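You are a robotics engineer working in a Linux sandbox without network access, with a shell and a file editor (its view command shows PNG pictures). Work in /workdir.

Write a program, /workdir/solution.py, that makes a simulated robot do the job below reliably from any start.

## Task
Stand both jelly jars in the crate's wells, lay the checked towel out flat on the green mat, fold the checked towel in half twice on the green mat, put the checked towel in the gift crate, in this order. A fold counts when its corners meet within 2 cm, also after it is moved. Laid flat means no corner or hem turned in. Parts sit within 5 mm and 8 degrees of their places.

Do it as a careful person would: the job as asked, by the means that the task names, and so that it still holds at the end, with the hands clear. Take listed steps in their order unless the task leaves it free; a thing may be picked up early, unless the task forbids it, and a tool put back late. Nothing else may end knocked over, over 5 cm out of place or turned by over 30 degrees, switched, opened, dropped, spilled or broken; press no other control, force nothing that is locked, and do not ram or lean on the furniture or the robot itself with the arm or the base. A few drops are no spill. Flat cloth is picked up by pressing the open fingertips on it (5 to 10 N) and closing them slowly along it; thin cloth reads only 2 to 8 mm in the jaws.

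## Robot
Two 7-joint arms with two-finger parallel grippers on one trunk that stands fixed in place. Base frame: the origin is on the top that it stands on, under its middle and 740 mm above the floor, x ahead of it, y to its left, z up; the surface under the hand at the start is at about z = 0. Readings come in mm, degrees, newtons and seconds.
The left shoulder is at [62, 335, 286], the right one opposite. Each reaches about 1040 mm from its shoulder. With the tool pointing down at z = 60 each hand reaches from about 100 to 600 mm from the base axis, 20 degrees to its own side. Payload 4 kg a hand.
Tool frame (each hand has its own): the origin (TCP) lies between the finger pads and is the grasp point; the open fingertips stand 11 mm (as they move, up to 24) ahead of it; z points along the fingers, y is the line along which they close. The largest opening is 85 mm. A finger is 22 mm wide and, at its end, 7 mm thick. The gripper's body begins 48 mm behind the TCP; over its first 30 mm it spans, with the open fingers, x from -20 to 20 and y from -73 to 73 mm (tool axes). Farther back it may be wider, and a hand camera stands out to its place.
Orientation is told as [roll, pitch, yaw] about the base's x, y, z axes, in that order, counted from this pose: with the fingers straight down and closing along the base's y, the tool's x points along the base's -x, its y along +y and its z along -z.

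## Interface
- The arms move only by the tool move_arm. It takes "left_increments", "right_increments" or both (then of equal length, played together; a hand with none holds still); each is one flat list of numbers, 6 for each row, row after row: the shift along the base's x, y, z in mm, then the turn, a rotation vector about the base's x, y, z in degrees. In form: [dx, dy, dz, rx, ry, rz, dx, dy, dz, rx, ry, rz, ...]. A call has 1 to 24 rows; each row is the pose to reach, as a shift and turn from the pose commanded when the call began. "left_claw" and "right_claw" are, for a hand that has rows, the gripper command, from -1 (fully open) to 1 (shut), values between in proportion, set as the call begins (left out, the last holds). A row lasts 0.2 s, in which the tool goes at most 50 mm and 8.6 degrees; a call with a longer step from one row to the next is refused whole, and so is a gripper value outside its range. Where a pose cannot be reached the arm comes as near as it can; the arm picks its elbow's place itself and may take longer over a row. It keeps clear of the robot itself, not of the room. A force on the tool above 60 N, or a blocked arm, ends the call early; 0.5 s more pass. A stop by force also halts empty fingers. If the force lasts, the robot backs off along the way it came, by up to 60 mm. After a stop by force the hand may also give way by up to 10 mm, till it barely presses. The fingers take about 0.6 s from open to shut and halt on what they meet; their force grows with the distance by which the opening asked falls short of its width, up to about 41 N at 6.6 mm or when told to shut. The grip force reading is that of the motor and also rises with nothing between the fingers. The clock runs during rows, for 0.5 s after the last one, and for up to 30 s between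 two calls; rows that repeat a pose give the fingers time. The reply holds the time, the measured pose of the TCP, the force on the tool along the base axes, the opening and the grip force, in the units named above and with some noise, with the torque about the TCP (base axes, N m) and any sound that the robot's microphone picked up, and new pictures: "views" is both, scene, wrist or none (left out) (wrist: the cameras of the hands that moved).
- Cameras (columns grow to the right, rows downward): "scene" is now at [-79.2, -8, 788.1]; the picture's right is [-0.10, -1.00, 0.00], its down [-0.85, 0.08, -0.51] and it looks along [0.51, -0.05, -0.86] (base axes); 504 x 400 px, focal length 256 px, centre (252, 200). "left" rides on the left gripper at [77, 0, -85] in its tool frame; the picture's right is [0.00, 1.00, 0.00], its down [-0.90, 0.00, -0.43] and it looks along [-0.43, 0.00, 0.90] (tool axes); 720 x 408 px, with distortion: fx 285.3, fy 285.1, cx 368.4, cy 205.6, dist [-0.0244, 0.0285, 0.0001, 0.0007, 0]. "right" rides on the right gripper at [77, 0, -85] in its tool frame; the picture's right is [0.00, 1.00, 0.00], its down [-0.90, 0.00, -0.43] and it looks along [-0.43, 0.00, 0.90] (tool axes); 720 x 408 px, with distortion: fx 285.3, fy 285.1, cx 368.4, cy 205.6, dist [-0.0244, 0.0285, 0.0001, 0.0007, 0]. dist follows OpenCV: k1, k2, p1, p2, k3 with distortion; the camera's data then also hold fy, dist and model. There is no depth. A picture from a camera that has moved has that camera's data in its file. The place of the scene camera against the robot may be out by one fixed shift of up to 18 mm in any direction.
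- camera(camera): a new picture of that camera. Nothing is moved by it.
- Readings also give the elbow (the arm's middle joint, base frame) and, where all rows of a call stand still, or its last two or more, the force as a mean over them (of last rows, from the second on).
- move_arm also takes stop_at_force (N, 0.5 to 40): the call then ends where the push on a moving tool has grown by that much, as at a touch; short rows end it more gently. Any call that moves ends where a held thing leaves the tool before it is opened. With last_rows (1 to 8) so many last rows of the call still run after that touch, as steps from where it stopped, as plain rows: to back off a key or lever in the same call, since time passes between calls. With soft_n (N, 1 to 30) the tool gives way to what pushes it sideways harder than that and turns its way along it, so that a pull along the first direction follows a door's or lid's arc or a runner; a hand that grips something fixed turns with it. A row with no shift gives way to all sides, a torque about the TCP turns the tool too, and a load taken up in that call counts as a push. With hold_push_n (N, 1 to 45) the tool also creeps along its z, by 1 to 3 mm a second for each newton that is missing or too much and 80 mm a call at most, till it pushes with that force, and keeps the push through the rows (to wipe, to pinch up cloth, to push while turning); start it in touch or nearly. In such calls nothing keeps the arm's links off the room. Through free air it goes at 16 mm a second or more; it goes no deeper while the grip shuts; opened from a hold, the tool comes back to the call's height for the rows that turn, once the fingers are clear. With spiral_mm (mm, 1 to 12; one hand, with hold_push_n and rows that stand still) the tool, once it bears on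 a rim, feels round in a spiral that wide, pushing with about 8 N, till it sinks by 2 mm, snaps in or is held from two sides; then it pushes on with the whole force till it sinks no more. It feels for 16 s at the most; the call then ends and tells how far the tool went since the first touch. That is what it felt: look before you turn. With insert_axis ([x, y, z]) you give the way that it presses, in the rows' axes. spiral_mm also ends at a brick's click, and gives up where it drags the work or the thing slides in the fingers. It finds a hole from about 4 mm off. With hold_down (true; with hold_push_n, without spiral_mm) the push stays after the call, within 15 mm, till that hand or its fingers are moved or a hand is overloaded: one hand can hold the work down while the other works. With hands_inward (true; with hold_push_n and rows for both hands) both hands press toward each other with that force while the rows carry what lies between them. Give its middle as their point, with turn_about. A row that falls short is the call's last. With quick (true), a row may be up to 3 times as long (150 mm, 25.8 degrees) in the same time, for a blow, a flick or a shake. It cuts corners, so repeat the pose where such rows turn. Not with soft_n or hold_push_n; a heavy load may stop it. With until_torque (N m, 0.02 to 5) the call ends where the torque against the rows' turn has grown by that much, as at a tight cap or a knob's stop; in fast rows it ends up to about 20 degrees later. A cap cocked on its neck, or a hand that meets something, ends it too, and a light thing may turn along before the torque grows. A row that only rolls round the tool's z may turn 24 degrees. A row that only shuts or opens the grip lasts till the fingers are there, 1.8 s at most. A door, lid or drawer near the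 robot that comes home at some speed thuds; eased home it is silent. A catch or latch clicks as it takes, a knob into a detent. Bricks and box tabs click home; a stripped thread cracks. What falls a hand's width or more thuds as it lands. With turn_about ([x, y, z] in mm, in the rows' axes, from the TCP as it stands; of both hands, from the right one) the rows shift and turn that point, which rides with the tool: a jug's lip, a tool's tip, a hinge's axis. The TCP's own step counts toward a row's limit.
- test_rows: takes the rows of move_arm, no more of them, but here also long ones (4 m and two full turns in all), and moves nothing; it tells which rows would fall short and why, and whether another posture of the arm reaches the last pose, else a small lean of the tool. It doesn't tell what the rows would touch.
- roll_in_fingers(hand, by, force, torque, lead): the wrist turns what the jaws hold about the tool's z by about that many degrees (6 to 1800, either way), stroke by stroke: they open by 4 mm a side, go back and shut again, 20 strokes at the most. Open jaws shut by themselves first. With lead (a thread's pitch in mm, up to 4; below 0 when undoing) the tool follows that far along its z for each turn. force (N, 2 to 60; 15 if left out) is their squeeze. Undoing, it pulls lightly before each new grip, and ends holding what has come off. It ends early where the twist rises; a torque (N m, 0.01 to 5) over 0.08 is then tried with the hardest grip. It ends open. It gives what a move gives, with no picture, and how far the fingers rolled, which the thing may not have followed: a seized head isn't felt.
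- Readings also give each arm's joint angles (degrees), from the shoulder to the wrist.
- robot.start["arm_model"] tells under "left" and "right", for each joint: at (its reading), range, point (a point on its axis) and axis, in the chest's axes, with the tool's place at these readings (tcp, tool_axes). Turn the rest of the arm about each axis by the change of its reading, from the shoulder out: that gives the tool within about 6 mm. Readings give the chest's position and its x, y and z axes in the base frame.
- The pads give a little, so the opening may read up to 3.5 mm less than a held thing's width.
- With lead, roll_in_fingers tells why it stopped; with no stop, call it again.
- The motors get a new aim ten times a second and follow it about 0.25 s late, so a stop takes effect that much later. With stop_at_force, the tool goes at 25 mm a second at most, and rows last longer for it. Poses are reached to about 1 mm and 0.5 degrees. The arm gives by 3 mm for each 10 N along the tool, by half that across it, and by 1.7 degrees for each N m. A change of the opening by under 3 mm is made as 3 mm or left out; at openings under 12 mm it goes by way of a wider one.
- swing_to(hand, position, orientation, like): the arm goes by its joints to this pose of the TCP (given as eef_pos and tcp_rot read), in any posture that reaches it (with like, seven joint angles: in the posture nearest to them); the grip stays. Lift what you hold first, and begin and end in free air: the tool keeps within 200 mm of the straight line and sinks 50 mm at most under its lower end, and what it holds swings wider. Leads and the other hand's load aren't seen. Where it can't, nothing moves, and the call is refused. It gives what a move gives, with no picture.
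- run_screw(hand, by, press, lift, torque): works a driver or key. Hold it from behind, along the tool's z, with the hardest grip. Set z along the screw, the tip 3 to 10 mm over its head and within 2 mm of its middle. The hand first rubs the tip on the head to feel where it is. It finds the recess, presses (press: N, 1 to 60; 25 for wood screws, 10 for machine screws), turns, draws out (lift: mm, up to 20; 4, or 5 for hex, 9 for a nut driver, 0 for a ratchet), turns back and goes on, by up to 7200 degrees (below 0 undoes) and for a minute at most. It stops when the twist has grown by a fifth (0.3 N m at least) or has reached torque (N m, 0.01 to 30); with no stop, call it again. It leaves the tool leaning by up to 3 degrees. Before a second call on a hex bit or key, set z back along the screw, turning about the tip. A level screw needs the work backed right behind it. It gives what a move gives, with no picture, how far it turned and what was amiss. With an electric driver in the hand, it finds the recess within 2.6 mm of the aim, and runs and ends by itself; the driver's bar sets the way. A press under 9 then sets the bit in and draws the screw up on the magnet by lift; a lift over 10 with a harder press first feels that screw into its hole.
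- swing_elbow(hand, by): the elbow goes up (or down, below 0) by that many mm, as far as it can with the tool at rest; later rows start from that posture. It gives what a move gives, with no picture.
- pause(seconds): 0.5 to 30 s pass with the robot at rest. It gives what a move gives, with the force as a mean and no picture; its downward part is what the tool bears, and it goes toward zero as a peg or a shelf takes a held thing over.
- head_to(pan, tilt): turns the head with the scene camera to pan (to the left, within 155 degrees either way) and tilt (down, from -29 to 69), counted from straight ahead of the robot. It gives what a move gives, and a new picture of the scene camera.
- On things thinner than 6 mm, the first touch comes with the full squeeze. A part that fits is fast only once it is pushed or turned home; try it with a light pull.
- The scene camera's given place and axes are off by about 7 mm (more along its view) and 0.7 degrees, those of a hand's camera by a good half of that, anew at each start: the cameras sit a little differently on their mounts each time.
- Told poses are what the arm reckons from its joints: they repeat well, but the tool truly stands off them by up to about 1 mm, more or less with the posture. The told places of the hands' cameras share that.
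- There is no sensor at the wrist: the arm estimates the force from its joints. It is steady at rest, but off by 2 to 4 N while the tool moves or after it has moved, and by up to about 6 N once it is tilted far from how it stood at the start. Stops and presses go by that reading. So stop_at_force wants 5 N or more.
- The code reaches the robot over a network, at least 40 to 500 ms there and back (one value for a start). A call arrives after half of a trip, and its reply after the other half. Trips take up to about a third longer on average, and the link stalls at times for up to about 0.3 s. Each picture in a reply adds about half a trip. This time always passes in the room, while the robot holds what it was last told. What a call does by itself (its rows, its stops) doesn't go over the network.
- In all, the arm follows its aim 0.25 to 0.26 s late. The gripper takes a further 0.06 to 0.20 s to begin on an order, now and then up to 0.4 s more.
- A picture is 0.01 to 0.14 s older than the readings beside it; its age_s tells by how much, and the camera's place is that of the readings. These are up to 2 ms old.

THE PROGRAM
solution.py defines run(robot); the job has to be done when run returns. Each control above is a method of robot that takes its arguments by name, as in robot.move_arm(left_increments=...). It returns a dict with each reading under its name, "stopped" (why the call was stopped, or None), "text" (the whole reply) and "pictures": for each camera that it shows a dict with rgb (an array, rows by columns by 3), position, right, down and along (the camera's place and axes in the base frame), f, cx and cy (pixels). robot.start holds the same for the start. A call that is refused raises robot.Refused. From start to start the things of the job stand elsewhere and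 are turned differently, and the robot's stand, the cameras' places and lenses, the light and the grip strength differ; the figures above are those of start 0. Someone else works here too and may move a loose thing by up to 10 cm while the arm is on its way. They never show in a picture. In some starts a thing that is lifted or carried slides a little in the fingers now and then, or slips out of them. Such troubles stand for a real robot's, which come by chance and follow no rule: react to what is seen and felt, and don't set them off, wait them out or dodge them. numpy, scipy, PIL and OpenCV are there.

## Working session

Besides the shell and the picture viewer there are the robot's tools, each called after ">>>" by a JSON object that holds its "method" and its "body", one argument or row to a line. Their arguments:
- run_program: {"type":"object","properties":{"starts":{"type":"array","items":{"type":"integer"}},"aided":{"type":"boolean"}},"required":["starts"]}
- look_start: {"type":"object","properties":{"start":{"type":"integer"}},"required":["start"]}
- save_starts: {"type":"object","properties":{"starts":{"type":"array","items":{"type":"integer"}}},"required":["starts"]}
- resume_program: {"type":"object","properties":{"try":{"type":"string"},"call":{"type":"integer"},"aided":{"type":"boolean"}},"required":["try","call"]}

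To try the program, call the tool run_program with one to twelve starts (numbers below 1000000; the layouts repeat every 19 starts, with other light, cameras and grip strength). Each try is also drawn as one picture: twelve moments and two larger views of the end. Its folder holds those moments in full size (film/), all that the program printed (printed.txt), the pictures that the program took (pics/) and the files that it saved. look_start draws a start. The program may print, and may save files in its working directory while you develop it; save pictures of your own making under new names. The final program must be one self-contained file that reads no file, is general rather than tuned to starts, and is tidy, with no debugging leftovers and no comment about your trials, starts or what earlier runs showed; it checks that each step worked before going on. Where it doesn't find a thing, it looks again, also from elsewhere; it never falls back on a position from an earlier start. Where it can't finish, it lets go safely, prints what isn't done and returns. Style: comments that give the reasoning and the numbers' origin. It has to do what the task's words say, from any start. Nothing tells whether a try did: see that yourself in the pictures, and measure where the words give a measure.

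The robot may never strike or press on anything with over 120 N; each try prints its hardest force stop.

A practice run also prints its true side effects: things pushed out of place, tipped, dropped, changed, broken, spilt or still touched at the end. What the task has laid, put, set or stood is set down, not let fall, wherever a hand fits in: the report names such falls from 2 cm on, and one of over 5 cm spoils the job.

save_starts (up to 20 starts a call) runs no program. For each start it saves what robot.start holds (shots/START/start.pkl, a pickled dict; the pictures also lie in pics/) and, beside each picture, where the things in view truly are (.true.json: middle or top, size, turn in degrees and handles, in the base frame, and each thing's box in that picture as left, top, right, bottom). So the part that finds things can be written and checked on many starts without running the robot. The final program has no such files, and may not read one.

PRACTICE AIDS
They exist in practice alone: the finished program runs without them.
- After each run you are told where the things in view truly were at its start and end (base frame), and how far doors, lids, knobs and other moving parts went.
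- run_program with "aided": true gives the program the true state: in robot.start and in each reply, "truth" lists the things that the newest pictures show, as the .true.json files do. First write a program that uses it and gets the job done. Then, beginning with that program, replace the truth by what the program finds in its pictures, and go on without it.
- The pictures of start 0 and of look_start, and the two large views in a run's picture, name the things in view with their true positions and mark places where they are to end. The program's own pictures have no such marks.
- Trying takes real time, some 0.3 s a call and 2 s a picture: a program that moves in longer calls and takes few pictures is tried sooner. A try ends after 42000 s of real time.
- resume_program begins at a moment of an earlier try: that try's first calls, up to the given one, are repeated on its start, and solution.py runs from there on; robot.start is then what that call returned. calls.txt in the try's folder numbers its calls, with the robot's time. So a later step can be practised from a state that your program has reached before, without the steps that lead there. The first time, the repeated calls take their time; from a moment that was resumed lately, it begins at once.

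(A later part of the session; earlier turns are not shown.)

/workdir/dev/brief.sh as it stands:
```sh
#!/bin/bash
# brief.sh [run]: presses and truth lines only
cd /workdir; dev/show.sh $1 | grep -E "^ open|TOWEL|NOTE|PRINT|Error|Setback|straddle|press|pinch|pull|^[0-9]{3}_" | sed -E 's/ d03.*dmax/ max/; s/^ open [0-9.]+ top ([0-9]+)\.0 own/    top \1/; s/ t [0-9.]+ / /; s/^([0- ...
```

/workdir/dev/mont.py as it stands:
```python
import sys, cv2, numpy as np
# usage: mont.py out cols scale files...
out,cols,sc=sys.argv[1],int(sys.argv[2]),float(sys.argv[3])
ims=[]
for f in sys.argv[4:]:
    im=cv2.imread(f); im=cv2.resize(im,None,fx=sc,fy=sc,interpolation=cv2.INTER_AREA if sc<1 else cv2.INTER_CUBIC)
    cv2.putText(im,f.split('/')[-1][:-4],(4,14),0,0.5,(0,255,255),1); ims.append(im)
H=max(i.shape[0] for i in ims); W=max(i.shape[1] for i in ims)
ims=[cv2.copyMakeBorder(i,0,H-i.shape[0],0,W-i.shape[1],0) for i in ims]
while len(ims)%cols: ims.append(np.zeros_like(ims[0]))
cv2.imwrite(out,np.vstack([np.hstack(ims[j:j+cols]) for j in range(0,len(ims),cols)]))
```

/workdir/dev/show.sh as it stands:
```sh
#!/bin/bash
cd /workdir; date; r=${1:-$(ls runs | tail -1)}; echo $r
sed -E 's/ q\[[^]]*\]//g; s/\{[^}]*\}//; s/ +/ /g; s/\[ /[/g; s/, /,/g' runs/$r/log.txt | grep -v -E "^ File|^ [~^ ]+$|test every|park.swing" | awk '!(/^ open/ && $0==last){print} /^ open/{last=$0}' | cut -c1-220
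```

```bash
cd /workdir; dev/brief.sh
```

```text
065_start7
TOWEL 0 area 0.49 open 0.5 top 19.0 own [[447,-39,3],[451,-41,9],[451,-472,5],[444,-471,3]] max 433
NOTE start [385.2 -421.8] end [393. -97.6]
4 straddle r:[384.6 -451.7 69.5 -179.2 0.1 -2.2] F[0.7,1.9,1.2] w60.5 
5 straddle r:[386.2 -452.2 9. -179.1 0.1 -2.2] F[-0.1,1.3,0.8] w60.5 
6 press r:[386.2 -452.2 -1.2 -179.2 0. -1.7] F[-2.2,1.8,7.0] w60.7 [-0.35,-0.14]
    top 19 [[447,-39,3],[451,-41,9],[451,-472,5],[444,-471,3]] max 433
7 press r:[386.2 -452.1 -1.3 -179.2 0.1 -1.7] F[-1.5,0.8,8.2] w60.7 [-0.28,-0.09]
8 straddle r:[386.7 -449. 1. -179.8 -0.3 -2. ] F[0.8,-6.2,9.3] w48.0 [-0.12,-0.11]
9 straddle r:[386.3 -439.5 3.3 -179.2 0.1 -3.1] F[-1.0,-8.4,15.6] w31.9 [-0.03,-0.21]
10 straddle r:[385.6 -429.8 4.3 -179.3 -0.1 -5.3] F[1.2,-7.1,10.6] w15.1 [-0.02,-0.18]
11 straddle r:[383.4 -420.6 4.3 -179.3 0.2 -8.4] F[-1.2,-3.6,11.2] w7.2 [0.2,-0.06]
    top 37 [[447,-39,3],[452,-43,9],[430,-452,24],[422,-452,3]] max 414
12 straddle r:[382.6 -418.3 24.5 -179.3 0.2 -8.7] F[0.4,0.2,-0.8] w6.5 
    top 44 [[447,-39,3],[452,-43,9],[433,-447,41],[422,-449,21]] max 411
    top 159 [[447,-39,3],[452,-43,9],[434,-271,155],[422,-279,138]] max 278
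    top 114 [[447,-39,3],[451,-43,9],[439,-152,112],[427,-163,97]] max 157
    top 42 [[447,-39,3],[451,-43,10],[456,-97,22],[446,-115,18]] max 77
    top 21 [[447,-39,3],[451,-43,10],[446,-42,16],[448,-52,12]] max 16
    top 21 [[447,-39,3],[452,-43,7],[446,-40,8],[448,-52,9]] max 14
    top 21 [[447,-39,3],[452,-43,8],[446,-41,8],[448,-52,9]] max 14
TOWEL 25 area 0.24 open 0.26 top 21.0 own [[447,-39,3],[452,-43,8],[446,-41,8],[448,-52,9]] max 14
NOTE quad [[311.0,-254.0],[459.0,-256.0],[449.0,-40.0],[305.0,-40.0]] sides [148.6 217.1 144. 214.1] lacking [2.3 1.6 2.7 1.9] area 0.961
28 press r:[404.8 -74.5 10.9 -179.2 0.1 0. ] F[-0.5,0.6,2.4] w0.0 [-0.09,-0.13]
29 press r:[404.9 -74.4 8.1 -179.2 0.1 0. ] F[-0.1,1.2,3.2] w0.0 [-0.11,-0.05]
    top 21 [[447,-39,3],[452,-43,7],[446,-41,8],[448,-52,9]] max 14
    top 25 [[447,-39,3],[452,-42,7],[447,-40,8],[449,-42,9]] max 7
    top 24 [[447,-39,3],[452,-43,7],[447,-40,8],[448,-44,9]] max 8
TOWEL 34 area 0.24 open 0.27 top 24.0 own [[447,-39,3],[452,-43,7],[447,-40,8],[448,-44,9]] max 8
NOTE quad [[309.0,-254.0],[459.0,-254.0],[449.0,-39.0],[305.0,-41.0]] sides [149.3 215.1 144.3 212.9] lacking [2.5 1. 3.2 2. ] area 0.96
36 straddle2 l:[355.3 -1.1 175.9 270.9 -2.6 0.3] F[-0.9,-0.1,-0.2] w53.3 r:[358.1 -289. 176.1 -88.8 -2.2 0.4] F[0.5,0.0,1.7] w53.3 
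37 straddle2 l:[327.1 -66.2 69.6 271. -2.7 0.3] F[-0.8,1.3,0.6] w53.3 r:[330.9 -228.1 69.5 -88.8 -2.1 0.4] F[-0.7,0.2,1.5] w53.3 
38 straddle2 l:[327. -65.1 9.6 271. -2.5 -0. ] F[0.2,-0.7,1.1] w53.3 r:[330.3 -228.9 8. -88.6 -2.6 -0.5] F[-0.6,0.8,2.2] w53.3 
39 press l:[329.5 -65.7 0.4 271.3 -2.9 -0.1] F[-0.3,1.4,7.2] w54.5 [-0.09,-0.42] r:[331.8 -228.4 2.9 -88.5 -3. -0.3] F[-1.3,0.6,6.9] w53.5 [-0.03,-0.12]
    top 28 [[447,-39,3],[452,-43,7],[447,-40,8],[448,-44,9]] max 8
40 press l:[330.1 -65.7 -0.1 271.3 -2.9 -0.1] F[0.1,1.6,9.7] w54.7 [-0.14,-0.37] r:[333.3 -228.1 1.5 -88.5 -3.2 -0.3] F[-0.6,1.5,8.8] w54.5 [-0.15,-0.26]
    top 29 [[447,-39,3],[452,-43,7],[447,-40,8],[448,-44,9]] max 8
41 straddle2 l:[333.3 -65.9 2.7 271.5 -3.3 0. ] F[0.8,2.4,14.2] w42.7 [-0.22,-0.42] r:[337.5 -228.3 2.9 -88.5 -3.6 -0.2] F[0.2,2.2,12.7] w42.7 [-0.44,-0.35]
42 straddle2 l:[339.4 -65.7 4.6 271.4 -4.1 0.2] F[1.7,-0.6,12.2] w27.1 [-0.04,-0.43] r:[343.1 -227.6 5.1 -88.7 -4. 0. ] F[0.0,0.8,15.1] w28.3 [-0.34,-0.47]
43 straddle2 l:[343.5 -65.7 5.3 271. -6.3 -0.3] F[-0.8,0.4,12.4] w16.3 [-0.25,-0.14] r:[348.8 -227.9 6.1 -89. -6.2 -0.1] F[-0.6,1.8,11.3] w17.5 [-0.13,-0.67]
44 straddle2 l:[351. -64.2 5.8 271.1 -6.7 0.1] F[-4.4,-1.4,8.6] w11.3 [-0.27,-0.41] r:[355.1 -227.1 6.8 -88.6 -6.9 -0.2] F[-2.1,1.5,9.6] w10.8 [-0.01,-0.35]
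    top 33 [[449,-40,3],[457,-44,7],[454,-41,8],[457,-49,9]] max 13
45 straddle2 l:[344. -62.8 21.6 271.1 -6.6 -0. ] F[0.8,-3.2,-0.3] w10.1 r:[347. -227.5 22.8 -88.5 -6.4 -0.5] F[0.8,3.2,0.1] w9.1 
    top 47 [[447,-42,3],[454,-47,6],[451,-44,7],[453,-53,9]] max 14
    top 65 [[427,-38,3],[431,-45,6],[430,-41,7],[429,-50,9]] max 14
    top 86 [[379,4,4],[378,-5,7],[380,-2,10],[371,-10,11]] max 18
    top 69 [[375,28,48],[372,26,52],[373,28,52],[364,27,55]] max 13
    top 46 [[373,64,6],[370,61,9],[371,62,10],[360,61,11]] max 14
    top 24 [[370,63,6],[367,60,9],[367,60,10],[357,59,11]] max 14
```

```bash
cd /workdir; ls runs/065_start7/*.png | tr '\n' ' '; python3 dev/mont.py view/m.png 2 1.0 runs/065_start7/p025_*right.png runs/065_start7/p034_*right.png $(ls runs/065_start7/p*_left.png | tail -2)
```

```text
runs/065_start7/film.png runs/065_start7/p006_press_right.png runs/065_start7/p007_press_right.png runs/065_start7/p011_straddle_right.png runs/065_start7/p012_straddle_right.png runs/065_start7/p013_turn_corner_right.png runs/065_start7/p014_turn_corner_right.png runs/065_start7/p015_turn_corner_right.png runs/065_start7/p016_turn_corner_right.png runs/065_start7/p018_turn_corner_right.png runs/065_start7/p019_turn_corner_right.png runs/065_start7/p020_turn_corner_right.png runs/065_start7/p021_turn_corner_right.png runs/065_start7/p022_turn_corner_right.png runs/065_start7/p024_look_left.png runs/065_start7/p024_look_right.png runs/065_start7/p028_press_right.png runs/065_start7/p029_press_right.png runs/065_start7/p030_turn_corner_right.png runs/065_start7/p031_turn_corner_right.png runs/065_start7/p033_look_left.png runs/065_start7/p033_look_right.png runs/065_start7/p039_press_left.png runs/065_start7/p039_press_right.png runs/065_start7/p040_press_left.png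 runs/065_start7/p040_press_right.png runs/065_start7/p044_straddle2_left.png runs/065_start7/p044_straddle2_right.png runs/065_start7/p045_straddle2_left.png runs/065_start7/p045_straddle2_right.png runs/065_start7/p046_stow_left.png runs/065_start7/p046_stow_right.png runs/065_start7/p047_stow_left.png runs/065_start7/p047_stow_right.png runs/065_start7/p048_stow_left.png runs/065_start7/p048_stow_right.png runs/065_start7/p049_stow_left.png runs/065_start7/p049_stow_right.png runs/065_start7/p051_release_left.png runs/065_start7/p051_release_right.png runs/065_start7/p052_look_left.png runs/065_start7/p052_look_right.png runs/065_start7/t01_000.png runs/065_start7/t02_025.png runs/065_start7/t03_034.png [ WARN:0@0.012] global loadsave.cpp:275 findDecoder imread_('runs/065_start7/p025_*right.png'): can't open/read file: check file path/integrity
Traceback (most recent call last):
  File "/workdir/dev/mont.py", line 6, in <module>
    im=cv2.imread(f); im=cv2.resize(im,None,fx=sc,fy=sc,interpolation=cv2.INTER_AREA if sc<1 else cv2.INTER_CUBIC)
                         ~~~~~~~~~~^^^^^^^^^^^^^^^^^^^^^^^^^^^^^^^^^^^^^^^^^^^^^^^^^^^^^^^^^^^^^^^^^^^^^^^^^^^^^^^
cv2.error: OpenCV(4.12.0) /io/opencv/modules/imgproc/src/resize.cpp:4208: error: (-215:Assertion failed) !ssize.empty() in function 'resize'
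```

View /workdir/view/m.png

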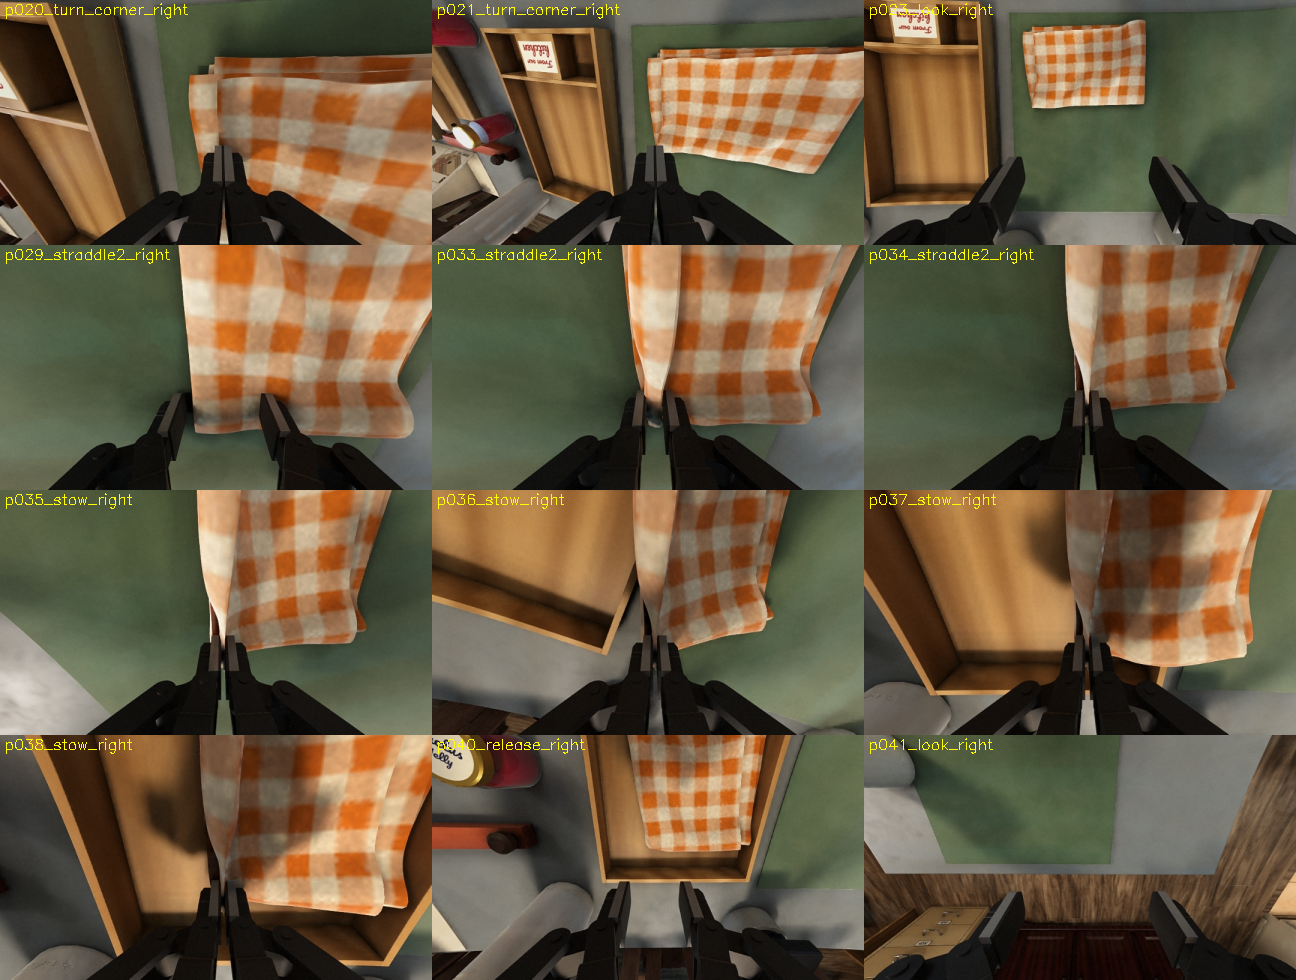

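```bash
cd /workdir; r=runs/065_start7; python3 dev/mont.py view/m.png 2 1.0 $r/p022_*right.png $r/p024_look_right.png $r/p031_*right.png $r/p033_look_right.png $r/p051_release_left.png $r/p052_look_left.png
```

```text
(no output)
```

View /workdir/view/m.png

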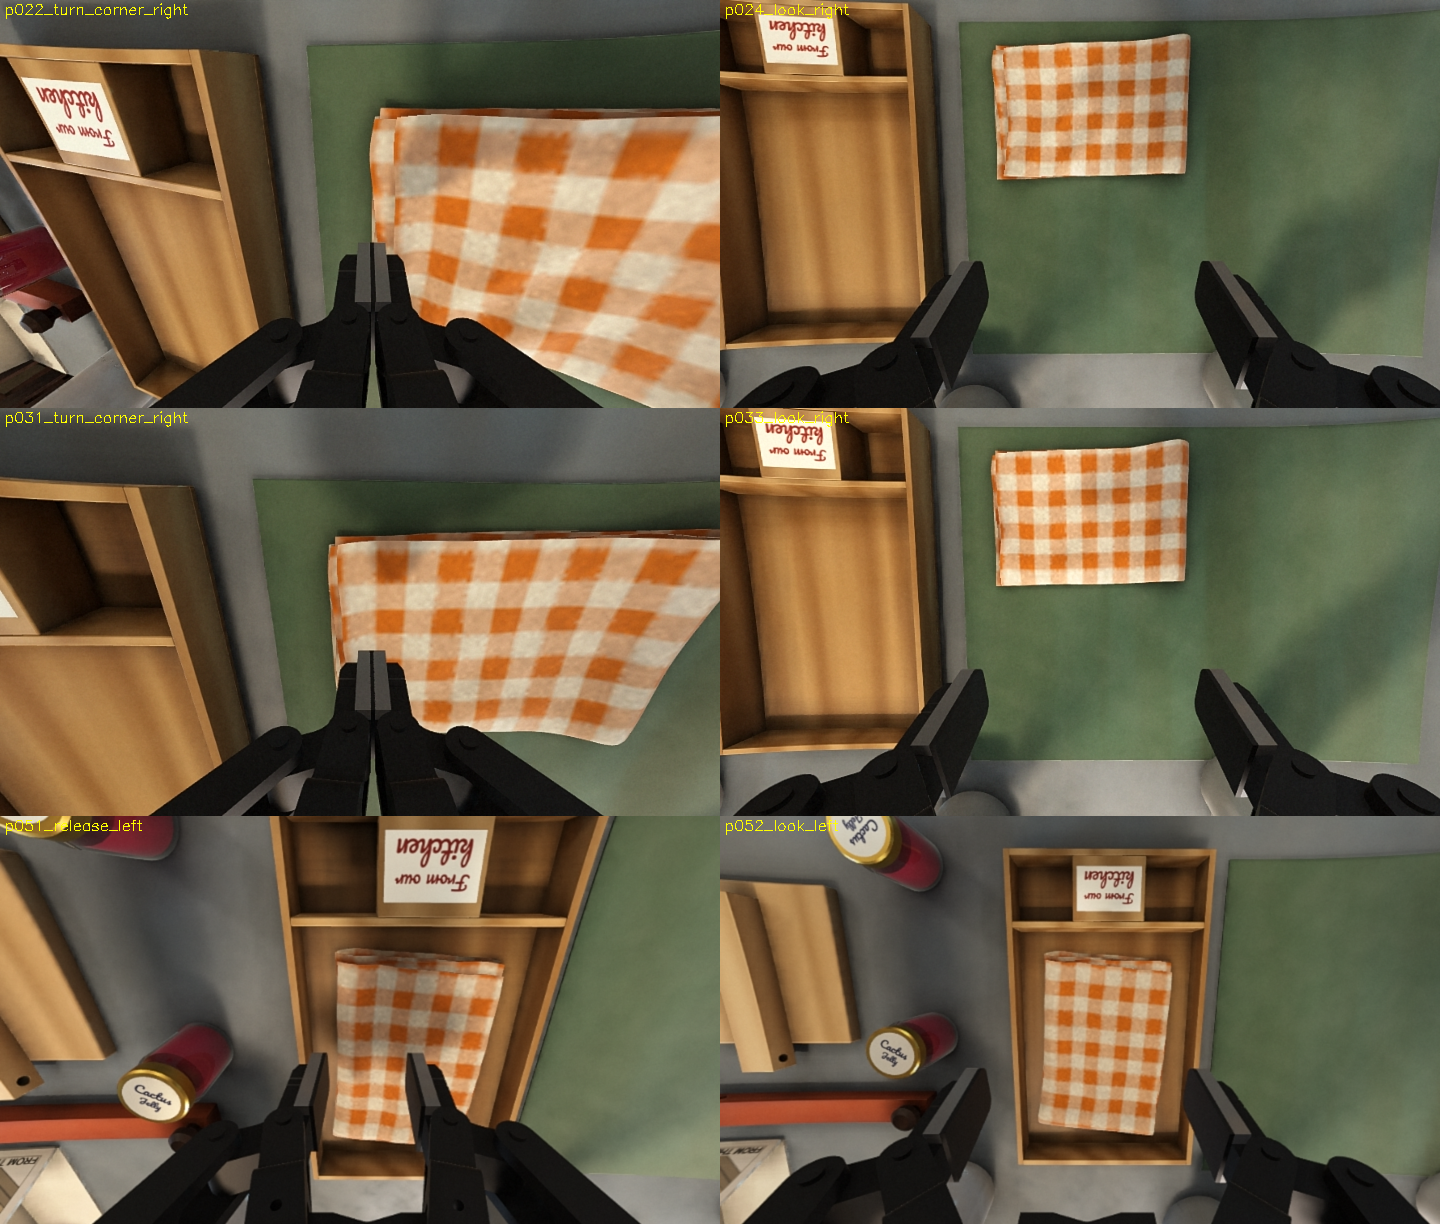

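```bash
cd /workdir; cat dev/lays.py | head -30; cat dev/folds.py | head -40; cat dev/b2.py; for r in runs/037_*; do echo == $r; grep -E "TOWEL|NOTE quad|PRINT|slide_home t" $r/log.txt | sed -E 's/own .*//; s/NOTE quad.*sides/   sides/; s/^([0-9]+) spread.slide_home.*/slide/' | uniq | tr '\n' ' ' | sed -E 's/TOWEL/\nT/g' | cut -c1-200; echo; done
```

```text
import sys,re
# one line per lay
for run in sys.argv[1:]:
    print(run); cur=None; out=[]
    for l in open(f'/workdir/runs/{run}/log.txt'):
        l=re.sub(' +',' ',l.rstrip()).replace('[ ','[').replace('.]',']').replace('. ',' ')
        if l.startswith('TOWEL'): cur=[f" {l.split()[1]} a{l.split()[3]}"]; out.append(cur); nf=0
        elif cur is None: continue
        elif l.startswith('NOTE option'):
            if l.endswith('False'): nf+=1
            else: cur.append((f'x{nf} ' if nf else '')+l[12:-5].replace('turn ','t').replace('way ','w').replace('drop ','d').replace('yaws ','').replace('.0 ',' ').replace(', ',','))
        elif 'slide_home' in l and 'push' in l: cur.append('SLIDE')
        elif re.match(r'\d+ \S*trail t', l) and 'TRAIL' not in cur: cur.append('TRAIL')
        elif l.startswith('NOTE quad') and float(l.split()[-1])>.9: cur.append('lack'+','.join(str(round(float(v))) for v in re.search(r'lacking \[(.*?)\]',l)[1].split()))
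        elif l.startswith('NOTE span'): cur.append('sp'+'>'.join(str(round(float(v))) for v in l.split()[2:4]))
        elif l.startswith('PRINT'): cur.append('!'+l[30:].replace('stopped in ','').replace('the held thing left the tool','LEFT')[:34])
        elif re.match(r'\d+ \S*pinch t \S+ (STOP.*?)?[lr]:',l): cur.append('w'+'/'.join(re.findall(r' w(\S+)',l)))
    for c in out: print(' '.join(c))
import sys,re,numpy as np
# corners in the order near-right, far-right, far-left, near-left of the flat towel; relative to the mat's crease point
for run in sys.argv[1:]:
    L=open(f'/workdir/runs/{run}/log.txt').read().split('\n'); mat=None; order=None; last=''; print(run)
    for i,l in enumerate(L):
        if l.startswith('NOTE survey'): mat=np.array(re.findall(r'\] \[(.*?)\]',l)[0].split()[:2],float)
        m=re.match(r'(\d+) (\S+) t ',l)
        if m: last=m[1]+' '+m[2].split('.')[-1][:12]+' w'+'/'.join(re.findall(r' w(\S+)',l)); name=m[2]
        o=re.search(r'own (.*?\]\])',l)
        if not o: continue
        c=np.array(eval(o[1]),float)
        if l.startswith('TOWEL') and float(l.split()[3])>.9:
            d=c[:,:2]-c[:,:2].mean(0); order=np.argsort(np.arctan2(d[:,1],d[:,0])); flat=(c[order]-[*mat,0]).astype(int).tolist(); continue
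        if order is None or not(re.search('fold|stow|straddle|release',name) or (l.startswith('TOWEL') and flat is None)): continue
        if flat: print('  flat',str(flat).replace(' ','')); flat=None
        c=c[order]-[*mat,0]; D=np.linalg.norm(c[:,None]-c,axis=-1)
        print(f"  {'look' if l.startswith('TOWEL') else last:30s}",str(c.astype(int).tolist()).replace(' ',''),f'r{D[0,1]:.0f} l{D[2,3]:.0f} max{D.max():.0f}')
def setup(k):
    global DEV_VIEWS, DEV_SCENE
    DEV_VIEWS, DEV_SCENE = "wrist", "scene"
    V["lays"] = 9
    Jars.stand_both = lambda self: None
    V["grip"] = [(24, 35, 68, 50, None), (18, 35, 90, 50, None), (33, 33, 45, 50, None)][k % 3]
    if k in (0, 2, 4, 7, 10, 14): V["page"][-1] = (11, 192, 18); V["page"][-2] = (31, 187, 34)
    _S["sum"].append(f"k{k} g{k%3} page {V['page'][-1][0]}")
_stow = Folder.stow
def stow(self, towel):
    _stow(self, towel); c = np.array(_S["truth"]["checked towel"]["own_corners"], float); _S["sum"].append(f"END {dist(c[:, None], c).max():.0f}")
Folder.stow = stow
== runs/037_start0

T 7 area 0.19 open 0.19 top 73.0     sides [265.2 150.5 253.3 123.7] lacking [53.2  2.4 55.1  0.3] area 0.188 
T 22 area 0.58 open 0.58 top 41.0     sides [239.7 449.2 142.9 529.2] lacking [113.1   2.2  37.1   4.5] area 0.576 
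T 37 area 0.50 open 0.51 top 37.0     sides [181.2 432.  124.4 454.8] lacking [26.4  0.7  0.1 17.5] area 0.495 
T 52 area 0.51 open 0.51 top 33.0     sides [302.  501.9  17.2 496.7] lacking [91.6 19.1  3.2  6. ] area 0.506 
T 67 area 0.59 open 0.6 top 30.0     sides [273.6 445.  229.4 442.4] lacking [ 23.5  12.9 161.9  20. ] area 0.587 
T 85 area 0.75 open 0.76 top 43.0     sides [325.7 296.  380.4 265. ] lacking [0.8 3.7 9.1 7. ] area 0.753 
T 101 area 0.58 open 0.59 top 40.0     sides [214.2 404.2 223.9 365.7] lacking [18.7 10.7 12.7 14.8] area 0.582 
T 116 area 0.79 open 0.8 top 32.0     sides [217.5 439.5 274.6 415.2] lacking [10.9  7.7 25.8  1.4] area 0.792 
T 131 area 0.91 open 0.92 top 20.0     sides [260.8 428.4 281.6 446.5] lacking [9.1 5.4 7.  3.9] area 0.91 PRINT Not done: the towel does not lie flat 

== runs/037_start1

T 6 area 0.18 open 0.19 top 82.0     sides [201.6 188.2 181.3 162.3] lacking [75.3  1.9 13.6 19.2] area 0.177 
T 25 area 0.50 open 0.5 top 27.0     sides [221.3 459.6 171.1 530.1] lacking [145.5   2.9  69.   58.2] area 0.498 
T 40 area 0.55 open 0.57 top 31.0     sides [261.7 282.9 295.  393.3] lacking [  1.5   4.1 105.2   7.1] area 0.545 
T 56 area 0.87 open 0.89 top 26.0     sides [388.1 296.6 373.7 297.4] lacking [ 2.6  3.4  3.2 11.2] area 0.868 
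T 71 area 0.95 open 0.98 top 15.0     sides [286.9 435.4 285.2 437.7] lacking [ 2.4  5.8 10.6  4.9] area 0.955 slide 
T 80 area 0.97 open 0.99 top 13.0     sides [291.5 432.  295.6 434.8] lacking [1.3 5.8 4.3 4.8] area 0.974 
T 96 area 0.99 open 1.0 top 9.0     sides [294.4 436.  296.8 438.3] lacking [2.1 5.4 1.7 3.3] area 0.99 slide 
T 105 area 0.98 open 1.0 top 14.0     sides [293.2 434.2 294.  434.6] lacking [2.7 6.7 2.  6.3] area 0.977 
T 120 area 0.92 open 0.91 top 30.0     sides [258.7 437.2 280.4 438.2] lacking [2.6 1.2 5.  5. ] area 0.916 slide PRINT Not done: the towel does not lie flat 

== runs/037_start10

T 7 area 0.22 open 0.23 top 57.0     sides [ 67.7 312.3 210.1 279.9] lacking [ 40.    6.5 104.7   6.7] area 0.219 
T 25 area 0.56 open 0.56 top 41.0     sides [267.4 306.1 270.  312.1] lacking [10.2 10.3 46.2 13.9] area 0.557 
T 40 area 0.84 open 0.86 top 30.0     sides [393.6 287.9 380.6 294.5] lacking [ 2.  21.2  6.1 18.5] area 0.842 
T 55 area 0.90 open 0.9 top 33.0     sides [280.6 410.8 290.5 439.9] lacking [ 8.4  4.1  9.7 12.6] area 0.902 slide 
T 62 area 0.99 open 0.99 top 16.0     sides [299.3 437.9 297.  428.9] lacking [3.  5.4 4.2 1.1] area 0.991 
T 81 area 0.25 open 0.26 top 25.0     sides [142.2 221.6 159.6 219. ] lacking [ 1.2  3.6 14.1  7.1] area 1.009 

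== runs/037_start11

T 6 area 0.23 open 0.23 top 61.0     sides [173.6 172.8 245.6 185.3] lacking [65.1  1.2 31.8 13.8] area 0.228 
T 24 area 0.55 open 0.57 top 23.0     sides [248.7 516.9 221.3 309.5] lacking [51.4 29.   3.4 69.7] area 0.55 PRINT Trying the towel again: the towel slipped from the fingers 
T 42 area 0.36 open 0.37 top 44.0     sides [422.1 122.1 325.5 212.5] lacking [17.3 23.1 10.8 76.4] area 0.361 
T 59 area 0.42 open 0.42 top 38.0     sides [ 54.1 436.5 244.3 500.5] lacking [  2.    3.8  56.1 130.9] area 0.417 
T 74 area 0.77 open 0.79 top 32.0     sides [242.5 442.4 279.4 401.2] lacking [18.2 17.9  5.9 23.9] area 0.772 
T 89 area 0.96 open 0.96 top 16.0     sides [291.  432.9 293.8 432. ] lacking [ 3.8 12.  31.8  7.3] area 0.957 slide 
T 96 area 0.98 open 1.0 top 15.0     sides [293.8 437.4 293.8 431.5] lacking [0.4 9.4 7.4 7.2] area 0.977 
T 115 area 0.25 open 0.26 top 36.0     sides [148.6 202.7 157.6 227.5] lacking [ 0.7  1.9  1.7 13.1] area 0.995 PRINT Not done: the arms cannot follow the fold 

== runs/037_start14

T 7 area 0.21 open 0.21 top 58.0     sides [ 96.6 309.2 195.6 261.7] lacking [ 20.4  45.2 112.8   7. ] area 0.207 
T 22 area 0.49 open 0.49 top 37.0     sides [216.2 434.8 133.1 386.5] lacking [ 1.  18.9 46.2  7.5] area 0.493 
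T 37 area 0.90 open 0.9 top 35.0     sides [291.2 434.9 290.4 428.2] lacking [64.3  6.1  6.2 43.8] area 0.899 
T 52 area 0.90 open 0.9 top 27.0     sides [248.8 438.5 301.8 425.1] lacking [ 9.3  3.1 19.  12. ] area 0.897 
T 67 area 0.84 open 0.86 top 27.0     sides [262.7 423.9 290.3 398.8] lacking [32.9  8.7  5.5 12.1] area 0.84 PRINT Trying the towel again: stopped in row 3 (right hand): the held thing left the tool;
T 85 area 0.37 open 0.36 top 41.0     sides [408.8 150.2 356.9 165.7] lacking [64.8 68.1  3.1 16. ] area 0.372 
T 100 area 0.31 open 0.32 top 52.0     sides [118.5 384.3 166.4 419.3] lacking [58.5  4.4 22.7 55.7] area 0.308 PRINT Trying the towel again: stopped in row 5 (left hand): the held thing left the tool
T 117 area 0.33 open 0.34 top 54.0     sides [401.6  56.8 411.1 222.7] lacking [11.8 37.9  1.5 91.4] area 0.333 
T 135 area 0.41 open 0.41 top 42.0     sides [260.5 332.6 269.4 218.1] lacking [ 17.3 104.   54.2   8.8] area 0.408 PRINT Not done: the towel does not lie flat 

== runs/037_start18

T 6 area 0.18 open 0.18 top 76.0     sides [133.7 171.8 215.3 161.5] lacking [33.   0.2 12.6 26.9] area 0.177 
T 24 area 0.49 open 0.51 top 30.0     sides [278.  451.5  92.1 383.3] lacking [ 7.7  6.3 25.7  2.3] area 0.49 
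T 39 area 0.63 open 0.64 top 38.0     sides [281.8 487.5 103.3 458. ] lacking [ 17.5   8.9 100.4  15.2] area 0.63 
T 54 area 0.94 open 0.95 top 14.0     sides [280.9 428.9 291.9 431.4] lacking [ 2.8 12.1 14.3  3.7] area 0.936 slide 
T 61 area 0.98 open 0.99 top 14.0     sides [294.1 435.4 297.  427.8] lacking [ 1.  11.   7.9  2.1] area 0.976 
T 76 area 0.94 open 0.96 top 18.0     sides [278.7 425.  294.7 439.4] lacking [ 2.   6.9 16.1  7.3] area 0.944 slide 
T 83 area 0.99 open 0.99 top 10.0     sides [297.7 434.8 296.  434. ] lacking [1.5 7.9 5.8 2.5] area 0.987 
T 102 area 0.24 open 0.26 top 26.0     sides [148.8 214.9 145.9 219.3] lacking [3.  1.5 8.5 0.8] area 0.977 

== runs/037_start2

T 6 area 0.18 open 0.19 top 78.0     sides [154.9 199.5 180.1 160.6] lacking [32.6  8.   4.7 17. ] area 0.178 
T 23 area 0.66 open 0.67 top 22.0     sides [249.1 391.  274.  420.9] lacking [  4.5   8.1 129.5   5.7] area 0.661 
T 39 area 0.94 open 0.95 top 16.0     sides [284.5 427.2 287.7 433.8] lacking [15.5 13.6  4.5  6.6] area 0.936 
T 54 area 0.96 open 0.97 top 14.0     sides [289.2 430.6 293.1 435.9] lacking [ 8.6 12.9 10.4  6.6] area 0.959 slide 
T 64 area 0.95 open 0.97 top 15.0     sides [276.1 430.2 296.1 434.9] lacking [6.1 9.2 7.3 7.2] area 0.951 
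T 80 area 0.86 open 0.87 top 27.0     sides [271.  433.3 248.3 437.6] lacking [30.8  6.4  5.7  3.6] area 0.861 
T 95 area 0.97 open 0.98 top 13.0     sides [290.  437.2 293.2 437.7] lacking [10.9  4.3  8.3  5.1] area 0.973 slide 
T 102 area 1.00 open 1.0 top 12.0     sides [297.9 439.7 296.8 436.8] lacking [15.6  6.1  6.4  2.4] area 0.998 
T 117 area 0.97 open 0.98 top 18.0     sides [293.8 433.5 292.3 438.6] lacking [ 7.3 14.5 10.3  3.2] area 0.974 slide PRINT Not done: the towel does not lie flat 

== runs/037_start3

T 6 area 0.20 open 0.2 top 66.0     sides [221.5 150.9 207.8 182. ] lacking [80.9  0.   4.1 13.3] area 0.199 
T 27 area 0.55 open 0.57 top 37.0     sides [279.9 445.1 200.4 380.9] lacking [  4.4   7.7 155.9   0.4] area 0.551 
T 43 area 0.79 open 0.8 top 29.0     sides [366.2 299.1 373.9 259.3] lacking [ 1.2  6.9 12.6 14. ] area 0.787 
T 58 area 0.92 open 0.94 top 21.0     sides [293.3 425.7 274.  437. ] lacking [ 7.9 13.4 24.9  9.2] area 0.922 slide 
T 65 area 0.98 open 0.99 top 13.0     sides [300.5 435.5 292.2 431. ] lacking [2.5 8.  8.  4.6] area 0.983 
T 84 area 0.24 open 0.26 top 25.0     sides [148.4 216.8 147.1 218.5] lacking [ 3.6  1.6 10.7  1.5] area 0.979 

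== runs/037_start4

T 6 area 0.20 open 0.21 top 72.0     sides [167.2 197.8 141.9 247.6] lacking [66.1  4.3  5.5 10. ] area 0.202 
T 23 area 0.51 open 0.52 top 45.0     sides [232.9 326.  228.5 425. ] lacking [125.6   2.8  45.    9.1] area 0.511 PRINT Trying the towel again: stopped in row 17 (left hand): the held thing left the 
T 41 area 0.31 open 0.31 top 43.0     sides [452.5 147.2 429.1 115.2] lacking [34.2 87.8  2.9 25.8] area 0.315 
T 60 area 0.49 open 0.5 top 33.0     sides [ 71.4 472.9 248.6 469.1] lacking [  0.6  24.1   0.4 109. ] area 0.485 
T 76 area 0.85 open 0.87 top 32.0     sides [224.7 437.9 292.  437.3] lacking [7.9 7.2 6.7 9.2] area 0.852 
T 91 area 0.89 open 0.89 top 21.0     sides [252.3 430.3 280.7 437.2] lacking [ 6.2  1.3  9.2 10. ] area 0.888 slide 
T 98 area 0.99 open 1.0 top 10.0     sides [299.5 438.4 293.8 432.4] lacking [0.9 9.2 5.3 3.9] area 0.989 
T 117 area 0.24 open 0.26 top 33.0     sides [147.3 211.  147.3 214.3] lacking [2.4 1.9 3.8 2. ] area 0.963 

== runs/037_start5

T 6 area 0.21 open 0.21 top 62.0     sides [173.4 150.5 190.6 206.9] lacking [66.5  0.7  3.4  9.2] area 0.205 PRINT Trying the towel again: the towel slipped from the fingers 
T 24 area 0.38 open 0.37 top 62.0     sides [230.  262.9 260.5 260.9] lacking [ 5.6 13.7 65.9 88.5] area 0.381 
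T 41 area 0.51 open 0.53 top 39.0     sides [303.2 425.  248.1 348.1] lacking [  9.7   8.3 138.8  44.8] area 0.507 
T 59 area 0.86 open 0.87 top 33.0     sides [411.5 292.4 418.5 263.9] lacking [ 8.   6.1  5.9 27.2] area 0.859 
T 74 area 0.91 open 0.9 top 30.0     sides [256.5 433.3 303.9 435.2] lacking [ 6.9  7.9 42.2  7.8] area 0.906 slide 
T 81 area 0.99 open 0.98 top 14.0     sides [302.7 435.1 296.1 434.9] lacking [ 2.3 11.7 14.3  6.1] area 0.989 
T 96 area 0.96 open 0.97 top 14.0     sides [286.3 435.9 295.5 435.2] lacking [ 6.7  6.4 32.7  6.6] area 0.96 slide 
T 105 area 0.96 open 0.97 top 15.0     sides [290.  428.1 294.6 436.8] lacking [ 3.5  8.6 14.1  9.7] area 0.963 
T 121 area 0.90 open 0.91 top 28.0     sides [285.6 441.  276.3 420.3] lacking [12.7  7.4 12.2 34.6] area 0.897 PRINT Not done: the towel does not lie flat 

== runs/037_start7

T 6 area 0.23 open 0.22 top 60.0     sides [198.9 264.4 144.7 304.5] lacking [ 36.4 123.5  19.7  15. ] area 0.226 
T 24 area 0.63 open 0.63 top 35.0     sides [292.  422.1 251.4 346.4] lacking [  3.6  10.1 113.5  33.5] area 0.626 
T 40 area 0.86 open 0.88 top 28.0     sides [370.  285.8 415.  296.5] lacking [0.2 7.3 7.2 6.5] area 0.863 
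T 55 area 0.89 open 0.89 top 24.0     sides [263.3 434.9 260.  435.4] lacking [ 3.7  0.8  0.9 10.6] area 0.888 slide 
T 62 area 0.98 open 1.0 top 16.0     sides [297.3 440.7 292.9 427. ] lacking [1.2 6.5 5.5 4.2] area 0.98 
T 81 area 0.25 open 0.26 top 23.0     sides [143.2 221.1 159.  216.9] lacking [ 2.2  1.9 17.2  5.8] area 0.999 

== runs/037_start9

T 6 area 0.23 open 0.23 top 75.0     sides [177.4 171.3 242.2 229.6] lacking [74.7  3.7 24.5  9.1] area 0.228 
T 21 area 0.53 open 0.54 top 38.0     sides [315.  455.6  60.5 423.7] lacking [10.8 31.2  0.8 18.1] area 0.534 
T 37 area 0.72 open 0.73 top 27.0     sides [235.8 338.8 250.4 431.5] lacking [7.3 8.4 1.  8.9] area 0.715 
T 52 area 0.86 open 0.88 top 19.0     sides [280.  395.7 297.4 393. ] lacking [ 3.2  9.6 33.9  2.1] area 0.858 
T 67 area 0.81 open 0.83 top 30.0     sides [276.6 394.5 261.8 401.1] lacking [12.2  9.2  3.2  3.8] area 0.814 
T 82 area 0.94 open 0.96 top 28.0     sides [288.8 432.5 293.3 435.9] lacking [ 7.1 12.  33.2  4.2] area 0.944 slide 
T 89 area 0.98 open 1.0 top 13.0     sides [293.7 436.7 299.8 429.4] lacking [ 1.  11.2  4.7  1.5] area 0.982 
T 105 area 0.92 open 0.93 top 19.0     sides [267.2 430.1 286.7 438.4] lacking [2.4 9.  7.6 4.3] area 0.923 slide 
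T 112 area 0.98 open 1.0 top 10.0     sides [296.4 434.5 295.8 433.5] lacking [ 1.  10.2  6.6  2.3] area 0.984 PRINT Not done: the towel does not lie flat 
```

```bash
cd /workdir; cat dev/zoom.py; cat dev/draw.py; ls runs/037_start2/t*; python3 dev/mont.py view/m.png 3 0.9 runs/037_start2/t08* runs/037_start5/t06* runs/037_start9/t07* runs/037_start18/t05* runs/037_start11/t07* runs/037_start1/t08*; for a in "2 102" "5 81" "9 89" "18 61" "11 96" "1 105"; do set -- $a; grep "^TOWEL $2 " runs/037_start$1/log.txt | cut -c1-150; done
```

```text
import sys,glob,json,cv2,numpy as np,importlib.util,types
# zoom.py out cols run:call ...   raw right/left look pictures cropped to the towel
src=''.join(open(f).read() for f in sorted(glob.glob('/workdir/src/[012]*.py'))); M=types.ModuleType('m'); exec(src,M.__dict__)
ims=[]
for a in sys.argv[3:]:
    run,call=a.split(':'); f=glob.glob(f'/workdir/runs/{run}/p{int(call):03d}_*_right.png')[0]
    J=json.load(open(f[:-4]+'.json')); p=J['cam']; p['rgb']=cv2.imread(f)[...,::-1]; v=M.View(p,'right')
    t=[t for t in J['truth'] if 'towel' in t['name']][0]; c=np.array(t['own_corners'],float); m=np.array(t["centre"][:2],float)
    P=M.Plan(v,m-(105,135),m+(105,135),8,.5); im=np.ascontiguousarray(P.rgb[...,::-1].astype(np.uint8).transpose(1,0,2)[::-1,::-1])
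    for q in c:
        i=((q[:2]-P.low)/P.step).astype(int); cv2.circle(im,(int(im.shape[1]-1-i[1]),int(im.shape[0]-1-i[0])),3,(255,0,0),1); cv2.putText(im,str(int(q[2])),(int(im.shape[1]+5-i[1]),int(im.shape[0]-1-i[0])),0,.4,(255,0,0),1)
    cv2.putText(im,a,(4,14),0,.5,(0,255,255),1); ims.append(im[:410,:530])
n=int(sys.argv[2])
while len(ims)%n: ims.append(ims[0]*0)
cv2.imwrite(sys.argv[1],np.vstack([np.hstack(ims[i:i+n]) for i in range(0,len(ims),n)]))

def draw(t,truth=(),marks=()):
    im=t.plan.rgb[...,::-1].astype(np.uint8).transpose(1,0,2)[::-1,::-1].copy(); H,W=im.shape[:2]
    def px(xy):
        i=np.round((np.array(xy[:2])-t.plan.low)/t.plan.step).astype(int); return (int(W-1-i[1]),int(H-1-i[0]))
    if t.area:
        for q,w,n in zip(t.line,t.hem,left_of(t.tangent)):
            cv2.line(im,px(q),px(q-n*(1+10*abs(w))),(0,0,0) if abs(w)<.55 else (0,255,0) if w>0 else (255,0,255),1)
        for p in t.tips():
            cv2.circle(im,px(p.point),3,(0,0,255),-1)
            for h in p.hems: cv2.line(im,px(p.point),px(p.point+40*h),(255,0,0),2)
            if p.quality: cv2.putText(im,f'{p.quality:.1f}',px(p.point+25*p.inward),0,.5,(0,0,0),2)
        for (s,a,b),c in zip(ranked_pairs(t),((255,255,0),(160,120,0))):
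            cv2.line(im,px(a.point),px(b.point),c,1); cv2.putText(im,f'{s:.0f}',px((a.point+b.point)/2),0,.45,c,2)
    for i,q in enumerate(truth): cv2.circle(im,px(q),6,(255,255,255),1); cv2.putText(im,str(i),px(np.array(q[:2])+[6,-6]),0,.45,(255,0,0),1)
    for q in marks: cv2.drawMarker(im,px(q),(0,0,0),cv2.MARKER_CROSS,9,2)
    return im
runs/037_start2/t01_006.png
runs/037_start2/t02_023.png
runs/037_start2/t03_039.png
runs/037_start2/t04_054.png
runs/037_start2/t05_064.png
runs/037_start2/t06_080.png
runs/037_start2/t07_095.png
runs/037_start2/t08_102.png
runs/037_start2/t09_117.png
TOWEL 102 area 1.00 open 1.0 top 12.0 own [[459, -433, 3], [182, -414, 3], [166, 1, 6], [456, -3, 4]] d03 430 d12 415 d01 278 d23 290 dmax 524
TOWEL 81 area 0.99 open 0.98 top 14.0 own [[462, -423, 3], [171, -422, 13], [169, 2, 3], [453, -8, 3]] d03 415 d12 424 d01 291 d23 284 dmax 516
TOWEL 89 area 0.98 open 1.0 top 13.0 own [[476, -409, 4], [186, -424, 8], [162, -1, 6], [456, 16, 12]] d03 426 d12 424 d01 290 d23 295 dmax 516
TOWEL 61 area 0.98 open 0.99 top 14.0 own [[455, -430, 3], [161, -424, 7], [165, 0, 3], [460, -7, 7]] d03 423 d12 424 d01 294 d23 295 dmax 519
TOWEL 96 area 0.98 open 1.0 top 15.0 own [[123, -477, 3], [413, -471, 3], [410, -43, 3], [124, -57, 12]] d03 420 d12 428 d01 290 d23 286 dmax 520
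TOWEL 105 area 0.98 open 1.0 top 14.0 own [[161, 0, 4], [440, 67, 6], [551, -349, 4], [269, -421, 8]] d03 435 d12 431 d01 287 d23 291 dmax 523
```

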